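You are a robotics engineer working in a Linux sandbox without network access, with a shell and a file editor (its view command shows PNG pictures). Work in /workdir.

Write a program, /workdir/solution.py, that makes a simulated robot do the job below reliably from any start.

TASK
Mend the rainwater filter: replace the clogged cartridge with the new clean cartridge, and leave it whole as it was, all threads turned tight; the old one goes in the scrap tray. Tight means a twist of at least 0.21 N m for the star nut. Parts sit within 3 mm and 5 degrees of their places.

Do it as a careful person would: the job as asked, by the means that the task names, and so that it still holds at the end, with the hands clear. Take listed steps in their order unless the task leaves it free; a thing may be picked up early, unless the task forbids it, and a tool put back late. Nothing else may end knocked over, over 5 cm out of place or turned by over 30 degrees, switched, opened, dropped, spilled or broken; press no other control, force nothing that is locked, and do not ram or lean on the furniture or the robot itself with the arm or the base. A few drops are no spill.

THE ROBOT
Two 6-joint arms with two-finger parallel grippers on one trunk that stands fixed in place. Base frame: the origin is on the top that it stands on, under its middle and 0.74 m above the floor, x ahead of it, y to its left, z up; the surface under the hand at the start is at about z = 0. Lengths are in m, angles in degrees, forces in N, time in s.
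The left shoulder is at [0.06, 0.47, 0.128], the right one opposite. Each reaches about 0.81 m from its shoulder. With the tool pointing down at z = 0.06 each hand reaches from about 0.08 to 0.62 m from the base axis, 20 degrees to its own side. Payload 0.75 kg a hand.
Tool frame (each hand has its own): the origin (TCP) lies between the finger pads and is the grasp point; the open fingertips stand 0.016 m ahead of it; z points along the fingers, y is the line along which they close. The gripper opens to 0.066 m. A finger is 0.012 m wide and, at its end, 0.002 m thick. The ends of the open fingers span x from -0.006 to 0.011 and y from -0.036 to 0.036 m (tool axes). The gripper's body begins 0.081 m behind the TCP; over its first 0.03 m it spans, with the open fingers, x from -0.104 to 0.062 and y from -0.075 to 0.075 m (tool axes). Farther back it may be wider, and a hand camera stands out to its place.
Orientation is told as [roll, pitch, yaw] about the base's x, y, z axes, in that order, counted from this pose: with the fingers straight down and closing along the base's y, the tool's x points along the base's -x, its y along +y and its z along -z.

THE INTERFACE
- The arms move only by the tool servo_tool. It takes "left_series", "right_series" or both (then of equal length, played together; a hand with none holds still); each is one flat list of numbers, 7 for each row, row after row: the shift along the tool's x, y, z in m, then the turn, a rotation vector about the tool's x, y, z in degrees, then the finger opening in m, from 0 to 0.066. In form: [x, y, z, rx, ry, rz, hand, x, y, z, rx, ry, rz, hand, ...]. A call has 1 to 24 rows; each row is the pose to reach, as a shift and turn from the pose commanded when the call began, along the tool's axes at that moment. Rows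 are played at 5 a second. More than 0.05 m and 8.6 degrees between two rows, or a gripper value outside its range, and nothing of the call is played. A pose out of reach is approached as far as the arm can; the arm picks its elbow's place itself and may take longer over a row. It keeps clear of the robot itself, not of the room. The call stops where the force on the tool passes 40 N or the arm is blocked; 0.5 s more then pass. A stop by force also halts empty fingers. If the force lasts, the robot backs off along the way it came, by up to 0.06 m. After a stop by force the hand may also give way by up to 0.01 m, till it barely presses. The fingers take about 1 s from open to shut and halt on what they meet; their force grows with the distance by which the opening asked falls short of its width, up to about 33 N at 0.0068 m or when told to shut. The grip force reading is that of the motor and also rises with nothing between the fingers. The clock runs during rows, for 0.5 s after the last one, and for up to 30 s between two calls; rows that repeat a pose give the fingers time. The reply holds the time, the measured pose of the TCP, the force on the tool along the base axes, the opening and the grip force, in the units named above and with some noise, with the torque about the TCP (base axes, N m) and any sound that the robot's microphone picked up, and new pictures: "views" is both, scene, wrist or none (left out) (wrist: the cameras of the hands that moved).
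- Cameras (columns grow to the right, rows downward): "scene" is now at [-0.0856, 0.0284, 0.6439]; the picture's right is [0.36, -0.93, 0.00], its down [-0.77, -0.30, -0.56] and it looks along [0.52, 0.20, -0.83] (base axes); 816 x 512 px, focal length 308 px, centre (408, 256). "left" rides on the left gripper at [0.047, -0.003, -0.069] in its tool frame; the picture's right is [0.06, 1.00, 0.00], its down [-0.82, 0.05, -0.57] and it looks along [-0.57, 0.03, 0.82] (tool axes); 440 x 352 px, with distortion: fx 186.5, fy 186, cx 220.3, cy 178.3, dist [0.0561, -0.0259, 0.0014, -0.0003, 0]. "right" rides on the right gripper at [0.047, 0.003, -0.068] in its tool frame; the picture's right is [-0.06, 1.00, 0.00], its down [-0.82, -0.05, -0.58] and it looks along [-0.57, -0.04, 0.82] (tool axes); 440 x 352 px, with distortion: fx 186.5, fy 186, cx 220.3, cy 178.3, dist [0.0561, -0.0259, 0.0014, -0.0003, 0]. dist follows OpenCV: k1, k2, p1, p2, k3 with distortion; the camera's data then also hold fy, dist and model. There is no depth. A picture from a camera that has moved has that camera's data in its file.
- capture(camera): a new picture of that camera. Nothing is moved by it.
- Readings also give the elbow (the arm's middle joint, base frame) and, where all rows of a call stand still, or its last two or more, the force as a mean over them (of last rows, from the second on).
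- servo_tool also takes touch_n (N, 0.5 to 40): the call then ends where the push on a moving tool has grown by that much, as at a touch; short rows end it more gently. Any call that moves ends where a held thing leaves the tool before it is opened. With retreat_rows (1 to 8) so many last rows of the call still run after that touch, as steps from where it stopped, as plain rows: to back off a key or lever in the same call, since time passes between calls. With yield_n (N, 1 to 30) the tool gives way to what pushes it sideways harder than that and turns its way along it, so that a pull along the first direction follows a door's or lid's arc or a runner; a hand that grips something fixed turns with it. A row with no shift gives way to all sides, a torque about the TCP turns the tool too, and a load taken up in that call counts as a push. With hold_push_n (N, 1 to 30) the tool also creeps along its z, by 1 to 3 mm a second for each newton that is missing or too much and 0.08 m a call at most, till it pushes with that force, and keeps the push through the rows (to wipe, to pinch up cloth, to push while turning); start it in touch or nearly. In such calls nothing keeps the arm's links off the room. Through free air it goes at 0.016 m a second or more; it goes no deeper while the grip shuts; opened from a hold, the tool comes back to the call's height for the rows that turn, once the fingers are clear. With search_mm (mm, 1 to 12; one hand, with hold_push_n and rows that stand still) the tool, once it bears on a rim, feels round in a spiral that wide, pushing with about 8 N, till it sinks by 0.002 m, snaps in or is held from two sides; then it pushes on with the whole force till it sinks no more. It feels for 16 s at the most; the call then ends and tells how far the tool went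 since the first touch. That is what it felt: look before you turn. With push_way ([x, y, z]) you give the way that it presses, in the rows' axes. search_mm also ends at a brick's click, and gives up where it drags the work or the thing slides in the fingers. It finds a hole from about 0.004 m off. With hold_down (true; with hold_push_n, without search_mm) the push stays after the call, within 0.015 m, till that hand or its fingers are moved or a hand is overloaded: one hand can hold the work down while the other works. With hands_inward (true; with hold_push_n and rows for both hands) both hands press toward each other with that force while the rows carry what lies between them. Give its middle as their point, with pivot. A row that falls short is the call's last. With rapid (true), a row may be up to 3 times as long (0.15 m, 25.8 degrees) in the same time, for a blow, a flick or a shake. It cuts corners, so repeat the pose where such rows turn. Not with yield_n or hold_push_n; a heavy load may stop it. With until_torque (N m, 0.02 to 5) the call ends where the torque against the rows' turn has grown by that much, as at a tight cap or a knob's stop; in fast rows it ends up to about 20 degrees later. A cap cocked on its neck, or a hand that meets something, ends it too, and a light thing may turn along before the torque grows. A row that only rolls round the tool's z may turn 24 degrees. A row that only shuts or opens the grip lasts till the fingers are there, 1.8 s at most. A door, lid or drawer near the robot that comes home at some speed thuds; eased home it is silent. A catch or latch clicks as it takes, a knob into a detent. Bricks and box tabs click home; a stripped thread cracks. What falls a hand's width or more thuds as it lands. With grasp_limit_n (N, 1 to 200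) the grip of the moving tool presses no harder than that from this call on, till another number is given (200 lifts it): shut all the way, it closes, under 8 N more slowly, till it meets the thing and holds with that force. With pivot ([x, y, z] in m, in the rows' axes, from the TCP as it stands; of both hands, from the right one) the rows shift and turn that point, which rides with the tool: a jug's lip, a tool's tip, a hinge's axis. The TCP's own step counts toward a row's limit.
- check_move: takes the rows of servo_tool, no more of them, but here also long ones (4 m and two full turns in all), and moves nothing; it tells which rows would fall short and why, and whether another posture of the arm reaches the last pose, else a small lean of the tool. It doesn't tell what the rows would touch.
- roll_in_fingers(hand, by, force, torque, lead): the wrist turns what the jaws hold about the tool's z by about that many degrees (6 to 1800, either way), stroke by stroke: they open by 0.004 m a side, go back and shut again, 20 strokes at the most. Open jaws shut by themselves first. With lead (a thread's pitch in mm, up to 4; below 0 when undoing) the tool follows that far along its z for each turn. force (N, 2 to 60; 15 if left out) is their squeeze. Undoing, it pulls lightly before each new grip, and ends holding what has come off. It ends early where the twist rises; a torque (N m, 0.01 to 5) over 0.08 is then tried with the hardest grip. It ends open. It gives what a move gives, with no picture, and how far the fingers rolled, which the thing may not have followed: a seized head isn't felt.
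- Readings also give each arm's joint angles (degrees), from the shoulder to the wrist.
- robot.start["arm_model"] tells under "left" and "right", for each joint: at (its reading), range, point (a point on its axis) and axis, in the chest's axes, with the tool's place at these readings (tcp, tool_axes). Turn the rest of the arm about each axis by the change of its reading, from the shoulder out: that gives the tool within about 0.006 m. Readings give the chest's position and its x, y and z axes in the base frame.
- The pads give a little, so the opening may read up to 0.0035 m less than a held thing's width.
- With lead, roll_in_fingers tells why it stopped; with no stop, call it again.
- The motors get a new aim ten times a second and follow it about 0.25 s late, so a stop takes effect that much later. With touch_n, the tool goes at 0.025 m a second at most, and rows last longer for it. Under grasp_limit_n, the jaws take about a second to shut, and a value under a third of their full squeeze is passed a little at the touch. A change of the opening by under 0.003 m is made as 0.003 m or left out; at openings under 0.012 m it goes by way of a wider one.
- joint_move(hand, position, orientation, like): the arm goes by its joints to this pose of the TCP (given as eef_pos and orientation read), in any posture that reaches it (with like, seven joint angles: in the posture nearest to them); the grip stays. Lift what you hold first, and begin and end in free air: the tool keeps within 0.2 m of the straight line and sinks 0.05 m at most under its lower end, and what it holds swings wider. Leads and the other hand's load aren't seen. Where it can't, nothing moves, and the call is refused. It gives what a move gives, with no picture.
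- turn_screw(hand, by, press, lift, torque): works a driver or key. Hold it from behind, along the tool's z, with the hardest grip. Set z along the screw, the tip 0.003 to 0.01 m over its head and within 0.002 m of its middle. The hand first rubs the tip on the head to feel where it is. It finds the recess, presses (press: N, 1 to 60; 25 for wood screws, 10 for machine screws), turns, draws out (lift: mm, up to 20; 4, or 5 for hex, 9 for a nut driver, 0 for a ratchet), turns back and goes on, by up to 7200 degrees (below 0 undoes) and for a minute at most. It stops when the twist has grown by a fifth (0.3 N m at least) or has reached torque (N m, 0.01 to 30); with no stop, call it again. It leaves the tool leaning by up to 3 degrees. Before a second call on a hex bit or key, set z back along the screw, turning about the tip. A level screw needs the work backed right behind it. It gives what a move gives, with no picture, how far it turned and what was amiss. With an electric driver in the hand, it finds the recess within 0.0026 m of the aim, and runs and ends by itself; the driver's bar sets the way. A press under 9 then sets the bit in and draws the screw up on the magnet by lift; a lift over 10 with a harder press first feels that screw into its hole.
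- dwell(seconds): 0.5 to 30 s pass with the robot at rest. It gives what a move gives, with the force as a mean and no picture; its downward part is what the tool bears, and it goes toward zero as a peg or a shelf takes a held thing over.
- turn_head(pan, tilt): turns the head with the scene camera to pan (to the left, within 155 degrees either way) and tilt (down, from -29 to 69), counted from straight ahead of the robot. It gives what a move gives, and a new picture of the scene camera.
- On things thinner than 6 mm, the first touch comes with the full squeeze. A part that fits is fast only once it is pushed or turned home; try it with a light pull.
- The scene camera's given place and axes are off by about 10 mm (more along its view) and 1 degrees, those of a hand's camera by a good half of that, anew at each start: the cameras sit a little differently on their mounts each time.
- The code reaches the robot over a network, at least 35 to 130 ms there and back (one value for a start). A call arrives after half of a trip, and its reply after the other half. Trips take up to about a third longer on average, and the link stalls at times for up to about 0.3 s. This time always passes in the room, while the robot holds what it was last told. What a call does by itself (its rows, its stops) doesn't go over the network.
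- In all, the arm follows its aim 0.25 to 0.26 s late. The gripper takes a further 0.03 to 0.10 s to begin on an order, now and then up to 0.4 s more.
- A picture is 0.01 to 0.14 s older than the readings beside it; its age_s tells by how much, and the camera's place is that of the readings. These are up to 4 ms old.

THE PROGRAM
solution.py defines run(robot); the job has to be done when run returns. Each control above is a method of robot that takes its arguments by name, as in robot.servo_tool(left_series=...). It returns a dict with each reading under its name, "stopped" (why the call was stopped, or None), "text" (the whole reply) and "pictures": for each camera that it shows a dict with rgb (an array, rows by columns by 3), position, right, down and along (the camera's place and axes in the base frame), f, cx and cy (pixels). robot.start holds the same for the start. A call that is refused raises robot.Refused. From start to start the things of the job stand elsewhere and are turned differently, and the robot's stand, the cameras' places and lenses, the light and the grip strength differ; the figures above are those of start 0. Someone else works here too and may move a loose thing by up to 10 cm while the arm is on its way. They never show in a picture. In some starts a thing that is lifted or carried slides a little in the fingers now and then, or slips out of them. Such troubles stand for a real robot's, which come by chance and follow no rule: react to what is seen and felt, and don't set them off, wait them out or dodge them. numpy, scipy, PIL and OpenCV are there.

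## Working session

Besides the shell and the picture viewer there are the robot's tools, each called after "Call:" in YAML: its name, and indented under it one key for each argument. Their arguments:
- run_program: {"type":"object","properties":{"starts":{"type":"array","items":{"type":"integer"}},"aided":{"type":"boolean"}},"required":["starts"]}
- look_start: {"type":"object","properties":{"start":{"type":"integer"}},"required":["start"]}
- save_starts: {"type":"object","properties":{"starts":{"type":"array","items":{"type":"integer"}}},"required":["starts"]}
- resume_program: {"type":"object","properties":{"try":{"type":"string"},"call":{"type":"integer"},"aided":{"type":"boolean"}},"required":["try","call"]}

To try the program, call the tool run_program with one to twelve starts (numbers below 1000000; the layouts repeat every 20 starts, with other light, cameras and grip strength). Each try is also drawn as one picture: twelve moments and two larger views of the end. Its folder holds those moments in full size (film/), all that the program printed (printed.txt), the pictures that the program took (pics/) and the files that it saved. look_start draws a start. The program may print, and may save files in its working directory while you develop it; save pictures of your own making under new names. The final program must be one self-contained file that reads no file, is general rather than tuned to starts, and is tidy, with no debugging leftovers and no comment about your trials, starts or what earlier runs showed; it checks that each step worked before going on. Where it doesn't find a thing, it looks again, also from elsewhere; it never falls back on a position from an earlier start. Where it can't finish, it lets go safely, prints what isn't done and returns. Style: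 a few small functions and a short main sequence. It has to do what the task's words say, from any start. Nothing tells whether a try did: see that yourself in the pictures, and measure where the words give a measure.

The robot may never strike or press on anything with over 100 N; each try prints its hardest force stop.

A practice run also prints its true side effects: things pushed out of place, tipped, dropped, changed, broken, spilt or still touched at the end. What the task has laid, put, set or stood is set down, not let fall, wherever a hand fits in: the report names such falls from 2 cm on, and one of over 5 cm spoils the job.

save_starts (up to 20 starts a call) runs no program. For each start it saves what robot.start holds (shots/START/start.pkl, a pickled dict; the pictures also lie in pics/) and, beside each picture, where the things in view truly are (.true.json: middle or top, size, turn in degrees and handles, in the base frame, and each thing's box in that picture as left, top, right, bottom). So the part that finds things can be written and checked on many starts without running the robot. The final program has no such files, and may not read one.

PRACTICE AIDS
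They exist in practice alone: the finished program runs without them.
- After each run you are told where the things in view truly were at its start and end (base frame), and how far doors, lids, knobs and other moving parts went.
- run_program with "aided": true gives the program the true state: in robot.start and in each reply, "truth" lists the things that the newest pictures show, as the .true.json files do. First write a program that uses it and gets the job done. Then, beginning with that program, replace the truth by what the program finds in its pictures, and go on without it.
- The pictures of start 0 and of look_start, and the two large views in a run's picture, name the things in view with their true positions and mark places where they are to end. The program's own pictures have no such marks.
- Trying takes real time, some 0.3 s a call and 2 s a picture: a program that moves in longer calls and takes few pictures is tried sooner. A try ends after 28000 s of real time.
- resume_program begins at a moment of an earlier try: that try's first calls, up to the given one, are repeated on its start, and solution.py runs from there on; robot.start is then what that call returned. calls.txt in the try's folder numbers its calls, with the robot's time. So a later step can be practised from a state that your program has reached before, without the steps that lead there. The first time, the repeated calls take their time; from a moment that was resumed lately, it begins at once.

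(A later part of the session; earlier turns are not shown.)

```bash
cd /workdir && ls && wc -l src/*.py solution.py
```

```text
ba.py
build.py
cal2.pkl
d.sh
dims.py
e.py
e1.py
e2.py
e3.py
e4.py
e5.py
e6.py
e7.py
e8.py
e9.py
e_common.py
full.py
geo.py
hs.py
kin.py
mont.py
mounts.pkl
mv.py
ov
pics
rd.py
runs
shots
solution.py
src
src_012
src_old
start0
sub.py
t1.py
t10.py
t11.py
t12.py
t13.py
t14.py
t15.py
t16.py
t2.py
t3.py
t4.py
t5.py
t6.py
t7.py
t8.py
t9.py
trk.py
v
   219 src/a_geometry.py
   290 src/b_vision.py
   232 src/c_arm.py
   158 src/d_bench.py
    54 src/dev.py
   488 src/e_job.py
  1442 solution.py
  2883 total
```

```bash
cd /workdir && cat src/a_geometry.py src/b_vision.py
```

```text
"""Change the cartridge of the rainwater filter.

The bolted filter is the landmark: each hand learns where it truly is by matching the filter's
outline in its own camera. Loose parts, standing or held, are measured by their outlines too.
Poses are 4 x 4 matrices in the base frame; lengths are in m, angles in rad unless said otherwise.
"""
from itertools import combinations, islice

import cv2
import numpy as np
from scipy import ndimage
from scipy.spatial.transform import Rotation

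inv, norm = np.linalg.inv, np.linalg.norm
DEG = np.pi / 180
UP = np.array([0.0, 0.0, 1.0])
FINGERS_DOWN = np.diag([-1.0, 1.0, -1.0])
OPEN = 0.066
STUD_Y = 0.082


class Mishap(Exception):
    """Something went wrong that another attempt may put right."""


class Lost(Mishap):
    """A part is no longer where it was believed to be."""


class Failed(Exception):
    """A step cannot be done."""


# ---------------------------------------------------------------- poses and shapes

def pose_of(position, rotation=np.eye(3)):
    pose = np.eye(4)
    pose[:3, :3], pose[:3, 3] = rotation, position
    return pose


def turn(vector):
    return Rotation.from_rotvec(vector).as_matrix()


def nudged(pose, step):
    """The pose shifted by step[:3] and turned about its own origin by step[3:]."""
    return pose_of(pose[:3, 3] + step[:3], turn(step[3:]) @ pose[:3, :3])


def step_to(goal, pose):
    spin = Rotation.from_matrix(goal[:3, :3] @ pose[:3, :3].T).as_rotvec()
    return np.r_[goal[:3, 3] - pose[:3, 3], spin]


def raised(pose, height):
    return pose_of(UP * height) @ pose


def spun(pose, angle):
    return nudged(pose, np.r_[0, 0, 0, UP * angle])


def upright(pose):
    return pose_of(pose[:3, 3], turn(UP * yaw_of(pose)))


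def apart(pose, other):
    return norm(pose[:2, 3] - other[:2, 3])


def at_height(pose, z):
    return raised(pose, z - pose[2, 3])


def apply(pose, points):
    return points @ pose[:3, :3].T + pose[:3, 3]


def yaw_of(pose):
    return np.arctan2(-pose[0, 1], pose[1, 1])


def tilt_of(pose):
    return np.arccos(np.clip(pose[2, 2], -1, 1))


def wrapped(angle, period=2 * np.pi):
    return (angle + period / 2) % period - period / 2


def slopes(function, size):
    """The Jacobian of a function at zero."""
    zero = function(np.zeros(size))
    return np.array([function(1e-6 * unit) - zero for unit in np.eye(size)]).T / 1e-6


def spread(mm, degrees):
    """The covariance of a pose from its standard deviations."""
    return np.diag(np.r_[np.ones(3) * mm / 1000, np.ones(3) * degrees * DEG] ** 2)


def ring(radius, y=0.0, lobes=0.0):
    count = 48 if lobes else int(np.clip(radius * 1800, 16, 72))
    angle = np.arange(count) * 2 * np.pi / count
    radii = radius + lobes * np.cos(6 * angle)
    return np.c_[radii * np.cos(angle), radii * np.sin(angle) + y]


def oblong(half_x, half_y):
    corners = np.array([[1, -1], [1, 1], [-1, 1], [-1, -1], [1, -1]]) * [half_x, half_y]
    return np.vstack([np.linspace(a, b, int(norm(b - a) / 0.004) + 1, endpoint=False)
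                      for a, b in zip(corners, corners[1:])])


def slab(back, front, half_y, z):
    """Points all over a level rectangle."""
    xs, ys = (np.linspace(a, b, int((b - a) / 0.022) + 2) for a, b in ((back, front), (-half_y, half_y)))
    return np.array([[x, y, z] for x in xs for y in ys])


class Prism:
    """An upright piece of a part. `edges` names those that show: the top's far and near rim,
    the foot and the sides. No edge shows against another prism of the same `paint`."""

    def __init__(self, corners, foot, top, edges="", paint=None):
        self.corners, self.foot, self.top, self.edges, self.paint = corners, foot, top, edges, paint
        sides = np.roll(corners, -1, 0) - corners
        self.middles = corners + sides / 2
        self.tangents = np.c_[sides, np.zeros(len(sides))] / norm(sides, axis=1)[:, None]
        self.normals = np.cross(self.tangents, UP)
        self.faces = np.vstack([np.unique(self.normals.round(6), axis=0), UP, -UP])
        self.limits = np.r_[(self.faces[:-2, :2] @ corners.T).max(1), top, -foot]

    def outline(self, eye):
        """Rows of point and tangent along the edges that are seen from the eye."""
        front = ((eye[:2] - self.middles) * self.normals[:, :2]).sum(1) > 0
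        rims = {"far": (self.top, ~front & (eye[2] > self.top)), "near": (self.top, front),
                "foot": (self.foot, front | (eye[2] < self.foot))}
        rows = [np.c_[self.middles, np.full(len(front), z), self.tangents][shown & (name in self.edges)]
                for name, (z, shown) in rims.items()]
        if "sides" in self.edges:
            rows += [np.r_[corner, z, UP] for corner in self.corners[front != np.roll(front, 1)]
                     for z in np.arange(self.foot + 0.003, self.top - 0.001, 0.005)]
        return np.vstack(rows)

    def crosses(self, eye, points, reach):
        """Which lines of sight meet the prism within `reach` times the way to their point."""
        rate = (points - eye) @ self.faces.T + 1e-12
        hit = (self.limits + 0.0005 - self.faces @ eye) / rate
        return np.where(rate < 0, hit, 0).max(1) < np.where(rate > 0, hit, reach).min(1).clip(max=reach)


class Part:
    """A rigid thing. Its origin is where it is gripped, `height` over its foot, and it looks the
    same after a turn by `period` (None if round). Over its `seat` it has to rise by `depth` to
    come free, and the last `fit` of its way down is a close fit. What is `fixed` is a landmark."""

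    def __init__(self, name, prisms, colour=None, height=0.0, width=0.0, period=None, depth=0.0, fit=0.0):
        self.name, self.prisms, self.colour, self.period = name, prisms, colour, period
        self.height, self.width, self.depth, self.fit = height, width, depth, fit
        self.corners = np.vstack([np.c_[prism.corners, np.full(len(prism.corners), z - height)]
                                  for prism in prisms for z in (prism.foot, prism.top)])
        self.radius = norm(self.corners[:, :2], axis=1).max()
        self.pose = self.seat = self.spot = None
        self.fixed = False

    def frame(self):
        return self.pose @ pose_of(-UP * self.height)

    def spins(self, pose, period=None):
        """The poses that differ from this one by a turn that changes nothing, or by `period`."""
        angles = np.arange(0, 2 * np.pi - 1e-6, period or self.period or 15 * DEG)
        return [pose @ pose_of(0, turn(UP * angle)) for angle in angles]


def make_base():
    studs = [Prism(ring(0.0037, y), 0.012, 0.134, "far sides") for y in (STUD_Y, -STUD_Y)]
    return Part("base", studs + [Prism(oblong(0.0584, 0.1033), 0, 0.005, "far"),
                                 Prism(oblong(0.095, 0.009), 0.012, 0.032),
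                                 Prism(ring(0.053), 0.006, 0.0453, "far"),
                                 Prism(ring(0.0451), 0.045, 0.0453, "far"),
                                 Prism(ring(0.0062), 0.044, 0.0445, "far near")])


def make_cover():
    prisms = [Prism(ring(0.0528), 0, 0.0772, "far", "blue"),
              Prism(oblong(0.0129, 0.0949), 0.0712, 0.078, "far foot", "blue"),
              Prism(oblong(0.025, 0.01), 0.079, 0.098)]
    return Part("cover", prisms, "blue", height=0.097, width=0.02, period=np.pi, depth=0.069, fit=0.053)


def make_nut(name):
    prisms = [Prism(ring(0.0154, lobes=0.0014), 0.0244, 0.0367, "far foot sides"), Prism(ring(0.008), 0, 0.023)]
    return Part(name, prisms, "red", height=0.033, width=0.031, period=np.pi / 3, depth=0.01, fit=0.01)


def make_strainer():
    prisms = [Prism(ring(0.0427), 0, 0.0628, "far near"), Prism(ring(0.0088), 0.0638, 0.0788, "far foot sides")]
    return Part("strainer", prisms, "pale", height=0.081, width=0.018, depth=0.056, fit=0.01)


def make_cartridge(name):
    prisms = [Prism(ring(0.0277), 0, 0.06, "far near foot sides"),
              Prism(ring(0.0107), 0.061, 0.0777, "far near foot sides")]
    return Part(name, prisms, "pale", height=0.079, width=0.022, depth=0.032, fit=0.03)


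def make_tray():
    return Part("scrap tray", [Prism(oblong(0.075, 0.075), 0, 0.035, "far")])


def make_stand():
    feet = [Prism(ring(radius, y) + [0.06, 0], 0, top) for y in (0.47, -0.47)
            for radius, top in ((0.105, 0.04), (0.075, 0.17))]
    neck = [Prism(ring(0.025) - [0.4 * (z - 0.1), 0], z, z + 0.05) for z in np.arange(0.1, 0.45, 0.05)]
    return Part("stand", [Prism(ring(0.055), 0, 0.03), Prism(oblong(0.04, 0.04), 0, 0.14), *neck, *feet])


# ---------------------------------------------------------------- pictures

FINGER = np.array([[14.45, 15.39, -15], [8.39, 1.59, 16], [8.38, 0, 16], [-1.5, 0, 16],
                   [-16.54, 4.14, -25]]) / 1000


def camera_pose(picture):
    axes = np.array([picture["right"], picture["down"], picture["along"]]).T
    return pose_of(picture["position"], Rotation.from_matrix(axes).as_matrix())


def sample(image, pixels):
    pixels = np.nan_to_num(pixels).clip(-1e4, 1e4).astype(np.float32)
    return cv2.remap(image, pixels[..., 0], pixels[..., 1], cv2.INTER_LINEAR,
                     borderMode=cv2.BORDER_REPLICATE)


class View:
    """A picture with the pose of its camera; `blind` marks what the fingers cover."""

    def __init__(self, picture, pose):
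        self.rgb, self.pose = np.asarray(picture["rgb"], np.uint8), pose
        self.focal = np.array([picture["f"], picture.get("fy", picture["f"])])
        self.centre = np.array([picture["cx"], picture["cy"]])
        self.dist = np.array(picture.get("dist", np.zeros(5)), float)
        self.smooth = cv2.GaussianBlur(self.rgb.astype(np.float32), (0, 0), 0.7)
        self.blind = np.pad(np.zeros(np.array(self.rgb.shape[:2]) - 8, np.uint8), 4, constant_values=1)

    def pixels(self, points):
        local = apply(inv(self.pose), points)
        x, y = (np.clip(local[..., i] / np.maximum(local[..., 2], 1e-3), -1.5, 1.5) for i in (0, 1))
        k1, k2, p1, p2, k3 = self.dist
        r = x * x + y * y
        gain = 1 + r * (k1 + r * (k2 + r * k3))
        bent = np.stack([x * gain + 2 * p1 * x * y + p2 * (r + 2 * x * x),
                         y * gain + 2 * p2 * x * y + p1 * (r + 2 * y * y)], -1)
        return bent * self.focal + self.centre

    def on_level(self, pixels, z):
        """Where the pixels' lines of sight meet the height z."""
        flat = (np.reshape(pixels, (-1, 1, 2)) - self.centre) / self.focal
        flat = cv2.undistortPoints(flat, np.eye(3), self.dist)[:, 0]
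        rays = np.c_[flat, np.ones(len(flat))] @ self.pose[:3, :3].T
        return self.pose[:3, 3] + rays * ((z - self.pose[2, 3]) / np.minimum(rays[:, 2:], -1e-3))

    def shows(self, pixels):
        return sample(self.blind, np.reshape(pixels, (-1, 1, 2)))[:, 0] == 0

    def across(self, outline):
        """The outline's pixels and the directions across it."""
        pixels = self.pixels(outline[:, :3])
        along = self.pixels(outline[:, :3] + 1e-4 * outline[:, 3:]) - pixels
        return pixels, along[:, ::-1] * [-1, 1] / (norm(along, axis=1)[:, None] + 1e-12)

    def contrast(self, pixels, normals, offsets):
        """The change of colour per pixel at these offsets across an outline."""
        line = pixels[:, None] + offsets[:, None] * normals[:, None]
        half, along = normals[:, None] / 2, normals[:, None, ::-1] * [1, -1]
        return norm(sum(sample(self.smooth, line + k * along + half)
                        - sample(self.smooth, line + k * along - half) for k in (-1, 0, 1)), axis=2) / 3

    def edges_near(self, pixels, normals, window):
        """The offset and the strength of the likeliest edge beside each pixel."""
        offsets = np.arange(-window - 0.5, window + 0.6, 0.5)
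        strength = self.contrast(pixels, normals, offsets)
        before, here, after = strength[:, :-2], strength[:, 1:-1], strength[:, 2:]
        score = (here > before) * (here >= after) * here * np.exp(-0.5 * (offsets[1:-1] / window) ** 2)
        exact = offsets[1:-1] + 0.25 * (before - after) / np.minimum(before - 2 * here + after, -1e-6)
        best = np.arange(len(pixels)), score.argmax(1)
        return exact[best].clip(-window, window), score[best]

    def mask(self, colour):
        """Which pixels have a colour; "pale" and "table" are judged against the table's wood."""
        tint = np.log(self.smooth + 8)
        red, green, blue = np.moveaxis(self.smooth + 8, 2, 0)
        woody = (abs(red / green - 1.3) < 0.2) & (abs(green / blue - 1.4) < 0.3)
        tint -= np.median(tint[woody], axis=0) if woody.any() else 0
        light, bluish = tint.mean(2), (blue > 1.45 * red) & (blue > 1.1 * green)
        return {"red": (red > 1.9 * green) & (green < 1.35 * blue) & (red > 1.6 * blue),
                "blue": bluish,
                "yellow": (green > 2.0 * blue) & (green > 0.68 * red),
                "pale": (tint[..., 2] > tint[..., 0] + 0.25) & (tint[..., 2] > 0.15) & ~bluish,
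                "table": (norm(tint - light[..., None], axis=2) < 0.14) & (abs(light) < 0.7)}[colour]

    def on_grid(self, colour, points):
        """For a grid of points: which have the colour, and which show at all."""
        pixels = self.pixels(points)
        shown = sample(self.blind, pixels) == 0
        return shown * sample(self.mask(colour).astype(np.float32), pixels), shown.astype(np.float32)

    def patches(self, colour):
        """The pixels of each patch of a colour, the largest first."""
        labels, _ = ndimage.label(ndimage.binary_opening(self.mask(colour) & (self.blind == 0)))
        found = [np.c_[x, y] for y, x in ndimage.value_indices(labels, ignore_value=0).values()]
        return sorted((pixels for pixels in found if len(pixels) > 25), key=len, reverse=True)


def in_line(eye, part, other):
    """Whether two parts may overlap as seen from the eye."""
    ways = [apply(thing.pose, thing.corners.mean(0)) - eye for thing in (part, other)]
    sizes = [np.arcsin(min(1, (thing.radius + 0.03) / norm(way))) for thing, way in zip((part, other), ways)]
    return np.arccos(np.clip(ways[0] @ ways[1] / norm(ways[0]) / norm(ways[1]), -1, 1)) < sum(sizes)


def seen_outline(view, part, parts):
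    """The part's edges in the base frame, without those that something hides."""
    frame, eye = part.frame(), view.pose[:3, 3]
    pieces = [(prism, inv(other.frame())) for other in {part, *parts} if in_line(eye, part, other)
              for prism in other.prisms]
    seen = [np.zeros((0, 6))]
    for prism in part.prisms:
        rows = prism.outline(apply(inv(frame), eye))
        if not len(rows):
            continue
        rows = np.c_[apply(frame, rows[:, :3]), rows[:, 3:] @ frame[:3, :3].T]
        rows = rows[view.shows(view.pixels(rows[:, :3]))]
        for other, back in pieces:
            if other is not prism:
                reach = 3 if prism.paint and prism.paint == other.paint else 0.99
                rows = rows[~other.crosses(apply(back, eye), apply(back, rows[:, :3]), reach)]
        seen.append(rows)
    return np.vstack(seen)


class Match:
    """Lays outlines on the edges in their views by one rigid step about `pivot`.

    `outlines` gives pairs of view and outline for such a motion. `share` is the part of the
    outlines that ends on an edge, and `weight` how well the edges pin the step down."""

    def __init__(self, outlines, pivot, doubt, windows=(6, 4, 3, 2, 2), first=np.zeros(6)):
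        self.pivot, self.step = pose_of(pivot), first
        self.share, self.count, self.weight = 0.0, 0, np.zeros((6, 6))
        for window in windows:
            found = [self.measure(view, outline, window)
                     for view, outline in outlines(self.motion()) if len(outline)]
            if found:
                self.improve(*map(np.concatenate, zip(*found)), inv(doubt), window)

    def motion(self, more=0):
        return nudged(self.pivot, self.step + more) @ inv(self.pivot)

    def measure(self, view, outline, window):
        pixels, normals = view.across(outline)
        points = apply(inv(self.motion()), outline[:, :3])
        rates = slopes(lambda more: (view.pixels(apply(self.motion(more), points)) * normals).sum(1), 6)
        return (rates, *view.edges_near(pixels, normals, window))

    def improve(self, rates, offsets, strength, prior, window):
        more = np.zeros(6)
        for _ in range(4):
            trust = np.clip(strength / 12, 0, 1) ** 2 / (1 + (4 * (offsets - rates @ more) / window) ** 2)
            self.weight = rates.T @ (rates * trust[:, None])
            more = np.linalg.solve(self.weight + prior, rates.T @ (trust * offsets) - prior @ self.step)
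        self.step, self.count = self.step + more, len(offsets)
        self.share = np.mean((abs(offsets - rates @ more) < 1) & (strength > 4))


def moved(outline, motion):
    return np.c_[apply(motion, outline[:, :3]), outline[:, 3:] @ motion[:3, :3].T]


def match_landmarks(view, parts, doubt, **options):
    """Matches the fixed parts about the camera, which thus truly lies the opposite step away."""
    believed = view.pose

    def outlines(motion):
        view.pose = inv(motion) @ believed
        outline = np.vstack([seen_outline(view, part, parts) for part in parts if part.fixed])
        view.pose = believed
        return [(view, moved(outline, motion))]
    return Match(outlines, believed[:3, 3], doubt, **options)


def seek_landmarks(view, parts, doubt, nut):
    """Matches the fixed parts from far off: tries guesses that lay the nut on a red patch."""
    eye, knob, dice = pose_of(view.pose[:3, 3]), nut.pose[:3, 3], np.random.default_rng(0)
    rates = slopes(lambda step: view.pixels(apply(nudged(eye, step) @ inv(eye), knob)), 6)
    gain = doubt @ rates.T @ inv(rates @ doubt @ rates.T + 4 * np.eye(2))
    misses = [patch.mean(0) - view.pixels(knob) for patch in view.patches("red")[:4]]
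    for attempt in range(15):
        for miss in sorted((miss for miss in misses if norm(miss) < 90), key=norm):
            first = dice.multivariate_normal(np.zeros(6), doubt) * (attempt > 0)
            match = match_landmarks(view, parts, doubt, first=first + gain @ (miss - rates @ first),
                                    windows=(14, 12, 10, 7, 5, 3, 2, 2))
            if match.share > 0.8 and match.count > 80:
                return match
    return None


def match_part(views, part, parts, guess, doubt, **options):
    """Matches one part near a guess; the result also has the `pose` that fits and its `merit`."""
    believed = part.pose

    def outlines(motion):
        part.pose = motion @ guess
        return [(view, seen_outline(view, part, parts)) for view in views]
    match = Match(outlines, guess[:3, 3], doubt, **options)
    part.pose, match.pose = believed, match.motion() @ guess
    match.merit = match.share * min(1, match.count / 20)
    return match


def likely_places(view, part, centre, reach, step=0.003):
    """Where, near a pose, the part's colour fills the round of its top and not the ring about it."""
    top = part.prisms[0]
    radius, cells = norm(top.corners, axis=1).min(), int((reach + 0.1) / step)
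    shifts = np.dstack([*np.mgrid[-cells:cells + 1, -cells:cells + 1] * step, np.zeros((2 * cells + 1,) * 2)])
    coloured, shown = view.on_grid(part.colour, centre[:3, 3] + UP * (top.top - part.height) + shifts)
    away, cut = norm(shifts, axis=2), slice(cells - 33, cells + 34)
    inner, outer = (cv2.filter2D(coloured, -1, kernel) / np.maximum(cv2.filter2D(shown, -1, kernel), 0.5)
                    for area in (away < radius, abs(away - 1.25 * radius - 0.003) < 0.15 * radius + 0.002)
                    for kernel in [area[cut, cut] / area.sum()])
    score = (inner - outer) * (away < reach)
    while score.max() > 0.3:
        shift = shifts.reshape(-1, 3)[score.argmax()]
        yield pose_of(shift) @ centre
        score[norm(shifts - shift, axis=2) < radius] = 0


def seek_part(view, part, parts, centre, reach, vacant):
    """The pose of a part that stands at `centre` or at a vacant place within `reach`, or None."""
    doubt = spread([8, 8, 1.5], [0.7, 0.7, 12])
    places = [*filter(vacant, [centre]), *islice(filter(vacant, likely_places(view, part, centre, reach)), 3)]
    turns = sorted(np.arange(-0.5, 0.5, 15 * DEG / part.period) * part.period, key=abs) if part.period else [0]
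    found = []
    for place in places:
        for angle in turns:
            found.append(match_part([view], part, parts, spun(place, angle), doubt, windows=(10, 7, 5, 3, 2, 2)))
            if found[-1].merit > 0.85:
                return found[-1].pose
    best = max(found, key=lambda match: match.merit, default=None)
    dbg('seek', part.name, len(places), np.array([m.merit for m in found]))  #dev
    return best.pose if best and best.merit > 0.65 else None


def seek_tray(view):
    """The pose of a yellow square of the tray's size, or None."""
    for patch in view.patches("yellow"):
        middle, sides, angle = cv2.minAreaRect(view.on_level(patch, 0.025)[:, :2].astype(np.float32))
        if 0.135 < min(sides) and max(sides) < 0.19:
            return pose_of([*middle, 0], turn(UP * angle * DEG))
    return None


def likely_filters(view):
    """Poses of the filter's foot at which two red nuts stand on either side of a blue cover."""
    knobs = [view.on_level(patch.mean(0), 0.153)[0] for patch in view.patches("red")[:12]]
    for right, left in combinations(sorted(knobs, key=lambda knob: knob[1]), 2):
        middle, across = (left + right) / 2, left - right
        blue, _ = view.on_grid("blue", middle[None, None] - UP * 0.03)
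        if abs(norm(across) - 2 * STUD_Y) < 0.025 and blue.any():
            yield pose_of(middle * [1, 1, 0], turn(UP * np.arctan2(-across[0], across[1])))


def finger_corners(opening):
    return [(FINGER + [0, opening / 2, 0]) * [1, side, 1] for side in (1, -1)]


def finger_outline(opening):
    """The fingers' edges in the tool frame, with the finger always on the same side."""
    return np.array([np.r_[a + (b - a) * (k + 0.5) / count, side * (b - a) / norm(b - a)]
                     for side, corners in zip((1, -1), finger_corners(opening))
                     for a, b, count in zip(corners, corners[1:], (14, 1, 4, 14)) for k in range(count)])


def blind_fingers(view, tool, opening):
    for corners in finger_corners(opening):
        edge = view.pixels(apply(tool, corners))
        outer, inner = edge[0] + 6 * (edge[0] - edge[1]), edge[4] + 6 * (edge[4] - edge[3])
        shape = [np.vstack([outer, edge, inner]).round().astype(np.int32)]
        cv2.fillPoly(view.blind, shape, 1)
        cv2.polylines(view.blind, shape, True, 1, 7)


def find_mount(shots):
    """The camera's true pose in the tool frame, from pairs of a view in that frame and an opening."""
    shifts = np.mgrid[-9:10, -9:10, -12:13].reshape(3, -1).T * 0.002
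    score = 0
    for view, opening in shots:
        outline = finger_outline(opening)
        pixels, normals = view.pixels(outline[:, :3] + shifts[:, None]), view.across(outline)[1]
        light = np.log(view.smooth.max(2) + 10)
        score += (sample(light, pixels - 3 * normals) - sample(light, pixels + 3 * normals)).clip(-1, 1).sum(1)
    told = shots[0][0].pose
    match = Match(lambda motion: [(view, moved(finger_outline(opening), motion)) for view, opening in shots],
                  told[:3, 3], spread(20, 1.5), (5, 4, 3, 2, 2), np.r_[shifts[abs(score).argmax()], 0, 0, 0])
    return inv(match.motion()) @ told if match.share > 0.7 else None
```

```bash
cd /workdir && cat src/c_arm.py src/d_bench.py
```

```text
# ---------------------------------------------------------------- arms

JOINTS = [0, 1, 3, 4, 5, 6]
REACH = 0.596
SAG = np.array([0, -0.7, -0.55, 0, 0.1, 0]) * DEG
FRICTION = np.array([0.13, 0.68, 0.42, 0.13, 0.25, 0.2]) * DEG
PLAY = np.array([0.1, 0.15, 0.15, 0.25, 0.25, 0.25]) * DEG
HAND = np.vstack([slab(-0.006, 0.011, 0.03, 0.016), slab(-0.02, 0.02, 0.06, -0.04),
                  slab(0.03, 0.062, 0.02, -0.06), slab(-0.104, 0.062, 0.075, -0.081)])
FOREARM = slab(0.06, 0.16, 0.03, -0.04) @ np.array([[1, 0, 0.3], [0, 1, 0], [0, 0, 1]])
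MISREAD = np.r_[np.array([1, 1, 1.2, 3.5, 2.5, 2.5]) * DEG, 0.015, 0.015, 0.006, 0.6 * DEG, 0.6 * DEG, 1.5 * DEG]


class Chain:
    """An arm's kinematics as its motors tell them."""

    def __init__(self, start, side):
        model = start["arm_model"][side]
        chest = pose_of(start["chest position"], np.transpose(start["chest axes"]))
        self.zero = np.radians(model["at"])[JOINTS]
        self.limits = np.radians(model["range"])[JOINTS]
        axes = np.array(model["axis"])[JOINTS] @ chest[:3, :3].T
        self.axes = axes / norm(axes, axis=1)[:, None]
        self.points = apply(chest, np.array(model["point"])[JOINTS])
        tool = chest @ pose_of(model["tcp"], np.transpose(model["tool_axes"]))
        self.tool = pose_of(tool[:3, 3], Rotation.from_matrix(tool[:3, :3]).as_matrix())

    def forward(self, angles):
        """The tool's pose and its Jacobian."""
        pose, axes, points = np.eye(4), [], []
        for axis, point, spin in zip(self.axes, self.points, turn(self.axes * (angles - self.zero)[:, None])):
            axes.append(pose[:3, :3] @ axis)
            points.append(apply(pose, point))
            pose = pose @ pose_of(point - spin @ point, spin)
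        pose = pose @ self.tool
        return pose, np.c_[np.cross(axes, pose[:3, 3] - points), axes].T

    def solve(self, goal, angles):
        for _ in range(30):
            pose, rates = self.forward(angles)
            change = np.linalg.solve(rates.T @ rates + 1e-6 * np.eye(6), rates.T @ step_to(goal, pose))
            angles = angles + change / max(1, abs(change).max() / 0.4)
            angles[2] = max(angles[2], 5 * DEG)
            if abs(change).max() < 1e-5:
                break
        return angles


class Arm:
    """One arm, moved by where its tool truly is.

    `errors` holds what the pictures have taught: the joints' offsets, the shift of the stand, and
    the joints' play just now. `slack` is how far each joint's aim leads it against its friction."""

    def __init__(self, robot, side):
        self.robot, self.side, self.sign = robot, side, 1 if side == "left" else -1
        self.chain = Chain(robot.start, side)
        self.shoulder = self.chain.points[1]
        self.rest = self.facing(self.shoulder + [0.16, -0.04 * self.sign, 0.19])
        self.errors, self.doubt = np.zeros(18), np.diag(np.r_[MISREAD, PLAY] ** 2)
        self.angles, self.slack = self.chain.zero, np.zeros(6)
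        self.grip, self.mount, self.held, self.hold = OPEN, None, None, None
        self.read(robot.start)

    def read(self, reply, ordered=0):
        self.reply, self.opening = reply, reply[self.side + "_opening"]
        spin = Rotation.from_euler("xyz", reply[self.side + "_orientation"], degrees=True).as_matrix()
        self.told = pose_of(reply[self.side + "_eef_pos"], spin @ FINGERS_DOWN)
        angles = self.chain.solve(self.told, np.radians(reply[self.side + "_joint angles"])[JOINTS])
        went, self.angles = angles - self.angles, angles
        self.slack = np.clip(self.slack + ordered - went, -FRICTION, FRICTION)
        kept = np.r_[np.ones(12), np.full(6, np.exp(-0.02 - norm(went) / 0.2))]
        self.errors = self.errors * kept
        self.doubt = self.doubt * np.outer(kept, kept) + np.diag(np.r_[MISREAD, PLAY] ** 2 * (1 - kept ** 2))
        self.update()
        if self.held and self.opening < self.held.width - 0.006:
            lost, self.held = self.held, None
            raise Lost(f"the {lost.name} slipped out of the fingers")

    def update(self):
        self.pose = self.true_pose(self.errors)
        if self.held:
            self.held.pose = self.pose @ self.hold

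    def true_pose(self, errors):
        return nudged(np.eye(4), errors[6:12]) @ self.chain.forward(self.angles + errors[:6] + errors[12:])[0]

    def angles_for(self, goal, near):
        offsets = self.errors[:6] + self.errors[12:]
        return self.chain.solve(inv(nudged(np.eye(4), self.errors[6:12])) @ goal, near + offsets) - offsets

    def bearing(self, position):
        return np.arctan2(position[1] - self.shoulder[1], position[0] - self.shoulder[0])

    def heading(self, pose):
        """How far the wrist is rolled: at zero the camera is on the shoulder's side."""
        return wrapped(yaw_of(pose) - self.bearing(pose[:3, 3]))

    def facing(self, position, heading=0.0):
        return pose_of(position, turn(UP * (self.bearing(position) + heading)) @ FINGERS_DOWN)

    def ceiling(self, places, tool):
        """The greatest height at which the hand, turned like `tool`, gets over these places."""
        wrist = places[..., :2] - 0.2 * tool[:2, 2] - (self.shoulder + self.errors[6:9])[:2]
        over = np.sqrt(np.maximum(REACH ** 2 - (wrist ** 2).sum(-1), 0))
        return np.minimum(self.shoulder[2] + over + 0.2 * tool[2, 2], 0.33)

    def strain(self, goal):
        """How far the arm is stretched beyond where it moves well."""
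        return max(0, norm(goal[:3, 3] - 0.2 * goal[:3, 2] - self.shoulder - self.errors[6:9]) - REACH + 0.03)

    def reaches(self, goal):
        if goal[2, 3] > self.ceiling(goal[:3, 3], goal) or abs(self.heading(goal)) > 150 * DEG:
            return False
        angles = self.angles_for(goal, self.chain.zero)
        low, high = self.chain.limits[:5].T
        return bool(np.all((angles[:5] > low + DEG) & (angles[:5] < high - DEG)))

    def bulk(self, places, turns, load):
        """Points all over the hand, its load and the forearm, for rows of places and orientations."""
        places = places[..., None, :]
        wrist = places - 0.2 * turns[..., None, :, 2]
        back = (self.shoulder - wrist) * [1, 1, 0]
        back /= norm(back, axis=-1, keepdims=True)
        forearm = wrist + FOREARM[:, :1] * back + FOREARM[:, 1:2] * np.cross(UP, back) + FOREARM[:, 2:] * UP
        return np.concatenate([places + np.vstack([HAND, *load]) @ np.swapaxes(turns, -1, -2), forearm], -2)

    def swing(self, goal):
        """The turn about the vertical to the goal, the way round that the wrist allows."""
        yaws = [self.bearing(pose[:3, 3]) + self.heading(pose) for pose in (goal, self.pose)]
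        return yaws[0] - yaws[1]

    def between(self, goal, share):
        swing = self.swing(goal)
        return spun(nudged(self.pose, share * step_to(spun(goal, -swing), self.pose)), share * swing)

    def send(self, rows, ordered=0, **options):
        series = [float(x) for row in rows for x in (*row[:3], *np.degrees(row[3:]), self.grip)]
        try:
            reply = self.robot.servo_tool(**{self.side + "_series": series}, **options)
        except self.robot.Refused as refusal:
            raise Mishap(f"the {self.side} arm cannot make a move ({refusal})") from refusal
        self.read(reply, ordered)
        return self.reply["stopped"]

    def play(self, path, **options):
        """Sends the joints along a path, leading each by its friction."""
        angles, slack = self.angles, self.slack
        first = angles + slack + SAG
        back, self.rows = inv(self.chain.forward(first)[0]), []
        for before, angles in zip([angles] + path, path):
            slack = np.clip(slack + 8 * (angles - before), -FRICTION, FRICTION)
            self.rows.append(step_to(back @ self.chain.forward(angles + slack + SAG)[0], np.eye(4)))
        return self.send(self.rows, angles + slack + SAG - first, **options)

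    def move(self, goal, pace=0.03, **options):
        """A straight move of `pace` a row, with a row of rest at its end; tells if it was stopped."""
        swing, path = self.swing(goal), [self.angles]
        step = step_to(spun(goal, -swing), self.pose)
        count = int(max(norm(step[:3]) / pace, (abs(swing) + norm(step[3:])) / (6.5 * DEG))) + 1
        for row in [*range(1, count + 1), count]:
            path.append(self.angles_for(self.between(goal, row / count), path[-1]))
        return any(self.play(path[row:row + 24], **options) for row in range(1, len(path), 24))

    def settle(self, goal, within):
        """Joints stick in small moves, so each try backs off and runs in the same way again."""
        way = np.array([1, 1, 1, 1, -1, 1])
        run_in = way * np.array([0.4, 0.5, 0.9, 0.7, 1.2, 1.0]) * DEG
        for attempt in range(8):
            dbg('settle', step_to(goal, self.pose) * U)  #dev
            if norm(step_to(goal, self.pose) * [1, 1, 0.3, 0.04, 0.04, 0.03]) < within * (1 + attempt / 8):
                return
            angles = self.angles_for(goal, self.angles)
            self.play([angles - run_in * left for left in (1, 1, 0.65, 0.3, 0, 0)])
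            self.slack = way * FRICTION

    def roll(self, angle, **options):
        """Turns the hand about its own axis; a positive angle drives a nut on."""
        count = int(abs(angle) / (23 * DEG)) + 1
        rows = [np.r_[0, 0, 0, 0, 0, angle * min(row / count, 1)] for row in range(1, count + 3)]
        return self.send(rows, **options)

    def tug(self):
        """Pulls up lightly and tells if the hand comes along. Friction may stop the first pull."""
        before = self.pose[2, 3]
        for _ in range(2):
            slack = self.slack
            stopped = self.move(raised(self.pose, 0.012), 0.003, touch_n=14)
            dbg('tug', (self.pose[2, 3] - before) * 1000, self.reply[self.side + '_ft_force'], stopped)  #dev
            if self.pose[2, 3] > before + 0.002:
                return True
            if not stopped:
                self.send([-self.rows[-1] / 2, -self.rows[-1]])
                self.slack = slack
        return False

    def twist(self):
        return self.reply[self.side + "_torque"][2]

        self.grip = opening
        self.send([np.zeros(6)])

    def picture(self):
        return self.robot.capture(camera=self.side)["pictures"][self.side]

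    def view(self):
        picture = self.picture()
        view = View(picture, self.pose @ self.mount)
        blind_fingers(view, self.pose, self.opening)
        return view

    def camera_rates(self):
        camera = self.pose @ self.mount
        return slopes(lambda more: step_to(self.true_pose(self.errors + more) @ self.mount, camera), 18)

    def camera_doubt(self):
        rates = self.camera_rates()
        return rates @ self.doubt @ rates.T

    def learn(self, view, match):
        """Takes in where the landmarks put the camera."""
        camera, before = inv(match.motion()) @ view.pose, self.errors
        for _ in range(3):
            rates = self.camera_rates()
            doubt = inv(inv(self.doubt) + rates.T @ match.weight @ rates)
            miss = step_to(camera, self.pose @ self.mount) + rates @ (self.errors - before)
            self.errors = before + doubt @ rates.T @ match.weight @ miss
            self.update()
        self.doubt, view.pose = doubt, self.pose @ self.mount


# ---------------------------------------------------------------- the bench

CELL = 0.01
GRID = np.moveaxis(np.mgrid[-16:66, -60:61, 0:1], 0, -1)[:, :, 0] * CELL
LEVELS = np.arange(50) * CELL
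CLUTTER = 0.27
CLEAR = 0.02


def cells(points):
    """The indices of points in the grid, and of their levels if they have three coordinates."""
    sizes = (*GRID.shape[:2], len(LEVELS))
    return tuple(np.rint((points[..., i] - GRID[0, 0, i]) / CELL).astype(int).clip(0, sizes[i] - 1)
                 for i in range(points.shape[-1]))


def load_of(part, hold):
    return [] if part is None else apply(hold, part.corners[::4])


def crowding(gaps, points):
    """How near sets of points come to things; zero if they have room."""
    return np.maximum(0.06 - gaps[cells(points)], 0).max(-1) ** 2 / 0.04


class Bench:
    """The robot, and what it knows of the things before it."""

    def __init__(self, robot):
        self.robot, self.arms = robot, [Arm(robot, "left"), Arm(robot, "right")]
        self.base, self.cover, self.strainer = make_base(), make_cover(), make_strainer()
        self.old, self.new = make_cartridge("clogged cartridge"), make_cartridge("clean cartridge")
        self.nuts, self.tray = [make_nut("left nut"), make_nut("right nut")], make_tray()
        self.stand, self.head_error = make_stand(), np.eye(4)
        self.stand.pose = np.eye(4)
        self.bare, self.clutter = np.ones(GRID.shape[:2], bool), np.zeros(GRID.shape[:2], bool)

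    @property
    def parts(self):
        parts = [self.base, self.cover, self.strainer, self.old, self.new, *self.nuts, self.tray]
        return [part for part in parts if part.pose is not None]

    def put_filter(self, foot):
        seats = {self.base: (0, 0), self.old: (0, 0.014), self.strainer: (0, 0.036), self.cover: (0, 0.046),
                 self.nuts[0]: (STUD_Y, 0.124), self.nuts[1]: (-STUD_Y, 0.124)}
        for part, (y, z) in seats.items():
            part.pose = part.seat = foot @ pose_of([0, y, z + part.height])
            part.fixed = True
        self.new.seat = self.old.seat

    def retire(self, arm):
        if apart(arm.pose, arm.rest) > 0.03:
            self.travel(arm, arm.rest)

    def overview(self, pan=0):
        """A view from the head, with both hands out of its way."""
        for arm in self.arms:
            self.retire(arm)
        picture = self.robot.turn_head(pan=pan, tilt=60)["pictures"]["scene"]
        return View(picture, camera_pose(picture) @ self.head_error)

    def look(self, arm):
        """A view from a hand, which also tells the arm where it is."""
        view = arm.view()
        match = match_landmarks(view, self.parts, arm.camera_doubt(), windows=(5, 3, 2, 2))
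        before = arm.pose  #dev
        if match.share > 0.7 and match.count > 20:
            arm.learn(view, match)
        dbg('look', arm.side, match.share, match.count, step_to(arm.pose, before) * U); shot(view, self.parts)  #dev
        return view

    def seek(self, view, part, centre, reach):
        """The pose at which a view shows a part standing, apart from its likes and the clutter."""
        alike = [other for other in self.parts if other is not part and other.colour == part.colour]
        return seek_part(view, part, self.parts, centre, reach, lambda place: (
            not self.clutter[cells(place[:2, 3])] and apart(place, self.base.pose) > 0.06
            and all(apart(place, other.pose) > other.radius for other in alike)))

    def map_table(self, view):
        """Notes where the table is bare. What hides it, unless known, is taken to be tall."""
        self.bare = ndimage.median_filter(view.on_grid("table", GRID)[0], 3) > 0.5
        known = np.zeros(self.bare.size, bool)
        for part in [*self.parts, self.stand]:
            back = inv(part.frame())
            for prism in part.prisms:
                known |= prism.crosses(apply(back, view.pose[:3, 3]), apply(back, GRID.reshape(-1, 3)), 1)
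        known = ndimage.binary_dilation(known.reshape(self.bare.shape), iterations=2)
        strange = ~self.bare & (self.clutter | ~known)
        self.clutter = ndimage.binary_opening(strange, np.ones((7, 7)))
        self.clutter = ndimage.binary_dilation(self.clutter, iterations=6, mask=strange)
        dbg_map(self, view)  #dev

    def gaps(self, without, booked=False):
        """For each cell and level, the distance to the nearest thing, also at its booked spot.
        Heights are better known than places, so they count for more."""
        heights = CLUTTER * self.clutter
        for part in {*self.parts, self.stand} - {without}:
            for pose in [part.pose] + [part.spot] * (booked and part.spot is not None):
                corners = apply(pose, part.corners)
                np.maximum.at(heights, cells(corners[:, :2]), corners[:, 2])
        return CELL * ndimage.distance_transform_edt(heights[..., None] <= LEVELS, sampling=(1, 1, 1.5))

    def easiest(self, arm, tools, part):
        """Of these poses of the hand, the best one to lift the part from, after its cost; or None."""
        tools, lift = np.array(tools), part.depth + CLEAR + 0.003
        costs = crowding(self.gaps(part), arm.bulk(tools[:, :3, 3], tools[:, :3, :3], []))
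        costs += [0.005 * abs(arm.heading(tool)) + arm.strain(raised(tool, lift)) for tool in tools]
        return next(((costs[i], tools[i]) for i in costs.argsort() if arm.reaches(raised(tools[i], lift))), None)

    def free_spot(self, arm, part, hold):
        """The best pose for a part on the bare table, after its cost; or None."""
        usable = CELL * ndimage.distance_transform_edt(self.bare) > 0.03 + 0.3 * part.radius
        usable &= (abs(norm((GRID - arm.shoulder)[..., :2], axis=2) - 0.355) < 0.165) & (abs(GRID[..., 1]) < 0.45)
        spots = GRID[::2, ::2][usable[::2, ::2] & (GRID[::2, ::2, 0] > -0.09)]
        gaps, options = self.gaps(part, booked=True), []
        for pose in part.spins(at_height(upright(part.pose), part.height), 30 * DEG):
            tool = pose @ inv(hold)
            places = spots + tool[:3, 3] - pose[:3, 3] * [1, 1, 0]
            points = arm.bulk(places, np.tile(tool[:3, :3], (len(spots), 1, 1)), load_of(part, hold))
            headings = np.array([abs(arm.heading(pose_of(place, tool[:3, :3]))) for place in places])
            costs = crowding(gaps, points) + 0.04 * norm((spots - pose[:3, 3])[:, :2], axis=1) + 0.003 * headings
            options += [(cost, pose_of(spot + UP * part.height, pose[:3, :3]))
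                        for cost, spot in zip(costs[headings < 2], spots[headings < 2])]
        for cost, spot in sorted(options, key=lambda option: option[0]):
            if arm.reaches(raised(spot, 0.05) @ inv(hold)):
                return cost, spot
        return None

    def levels_by(self, arm, goal, vias, shares):
        """How high the hand has to go on its way to each of these places, and on from there."""
        gaps, along = self.gaps(arm.held), np.linspace(0, 1, 24)[:, None]
        floors = np.maximum([CELL * (gaps < margin).sum(2) + 0.005 for margin in (0.016, 0.028)], CLEAR)
        turns = np.array([arm.between(goal, share)[:3, :3] for share in np.linspace(0, 1, 25)])
        for end, pose in enumerate((arm.pose, goal)):
            ways = along[..., None] * (vias - pose[:3, 3]) * [1, 1, 0]
            turned = turns[np.rint(24 * (end + along * (shares - end))).astype(int)]
            points = arm.bulk(pose[:3, 3] * [1, 1, 0] + ways, turned, load_of(arm.held, arm.hold))
            wide = (norm(ways, axis=2, keepdims=True) > 0.03).astype(int)
            yield (floors[(wide, *cells(points[..., :2]))] - points[..., 2]).max((0, 2))

    def travel(self, arm, goal):
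        """Takes the hand through free air: up, across by way of one place, and down."""
        start, end, vias = arm.pose[:3, 3], goal[:3, 3], GRID[::3, ::3].reshape(-1, 3)
        vias = np.vstack([(start + end) / 2, vias[abs(norm((vias - arm.shoulder)[:, :2], axis=1) - 0.37) < 0.2]])
        legs = np.array([norm((vias - point)[:, :2], axis=1) for point in (start, end)])
        shares = legs[0] / (legs.sum(0) + 1e-9)
        first, second = self.levels_by(arm, goal, vias, shares)
        levels = np.array([np.maximum(first, start[2]), np.maximum(first, second), np.maximum(second, end[2])])
        levels[1] = np.maximum(levels[1], np.minimum(levels[0], levels[2]))
        ceilings = [arm.ceiling(start, arm.pose), np.minimum(arm.ceiling(vias, arm.pose), arm.ceiling(vias, goal)),
                    arm.ceiling(end, goal)]
        excess = np.array([np.maximum(level - ceiling, 0) for level, ceiling in zip(levels, ceilings)])
        best = (legs.sum(0) + (levels + 30 * excess).sum(0) + 0.01 * (np.arange(len(vias)) > 0)).argmin()
        via = pose_of(vias[best], arm.between(goal, shares[best])[:3, :3])
        dbg('travel', arm.side, start * 1000, vias[best, :2] * 1000, end * 1000, levels[:, best] * 1000, excess[:, best].max())  #dev
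        for pose in [*map(at_height, (arm.pose, via, goal), (levels - excess)[:, best]), goal]:
            if norm(step_to(pose, arm.pose) * [1, 1, 1, 0.1, 0.1, 0.1]) > 0.005 and arm.move(pose):
                raise Mishap(f"the {arm.side} hand met something on its way")
```

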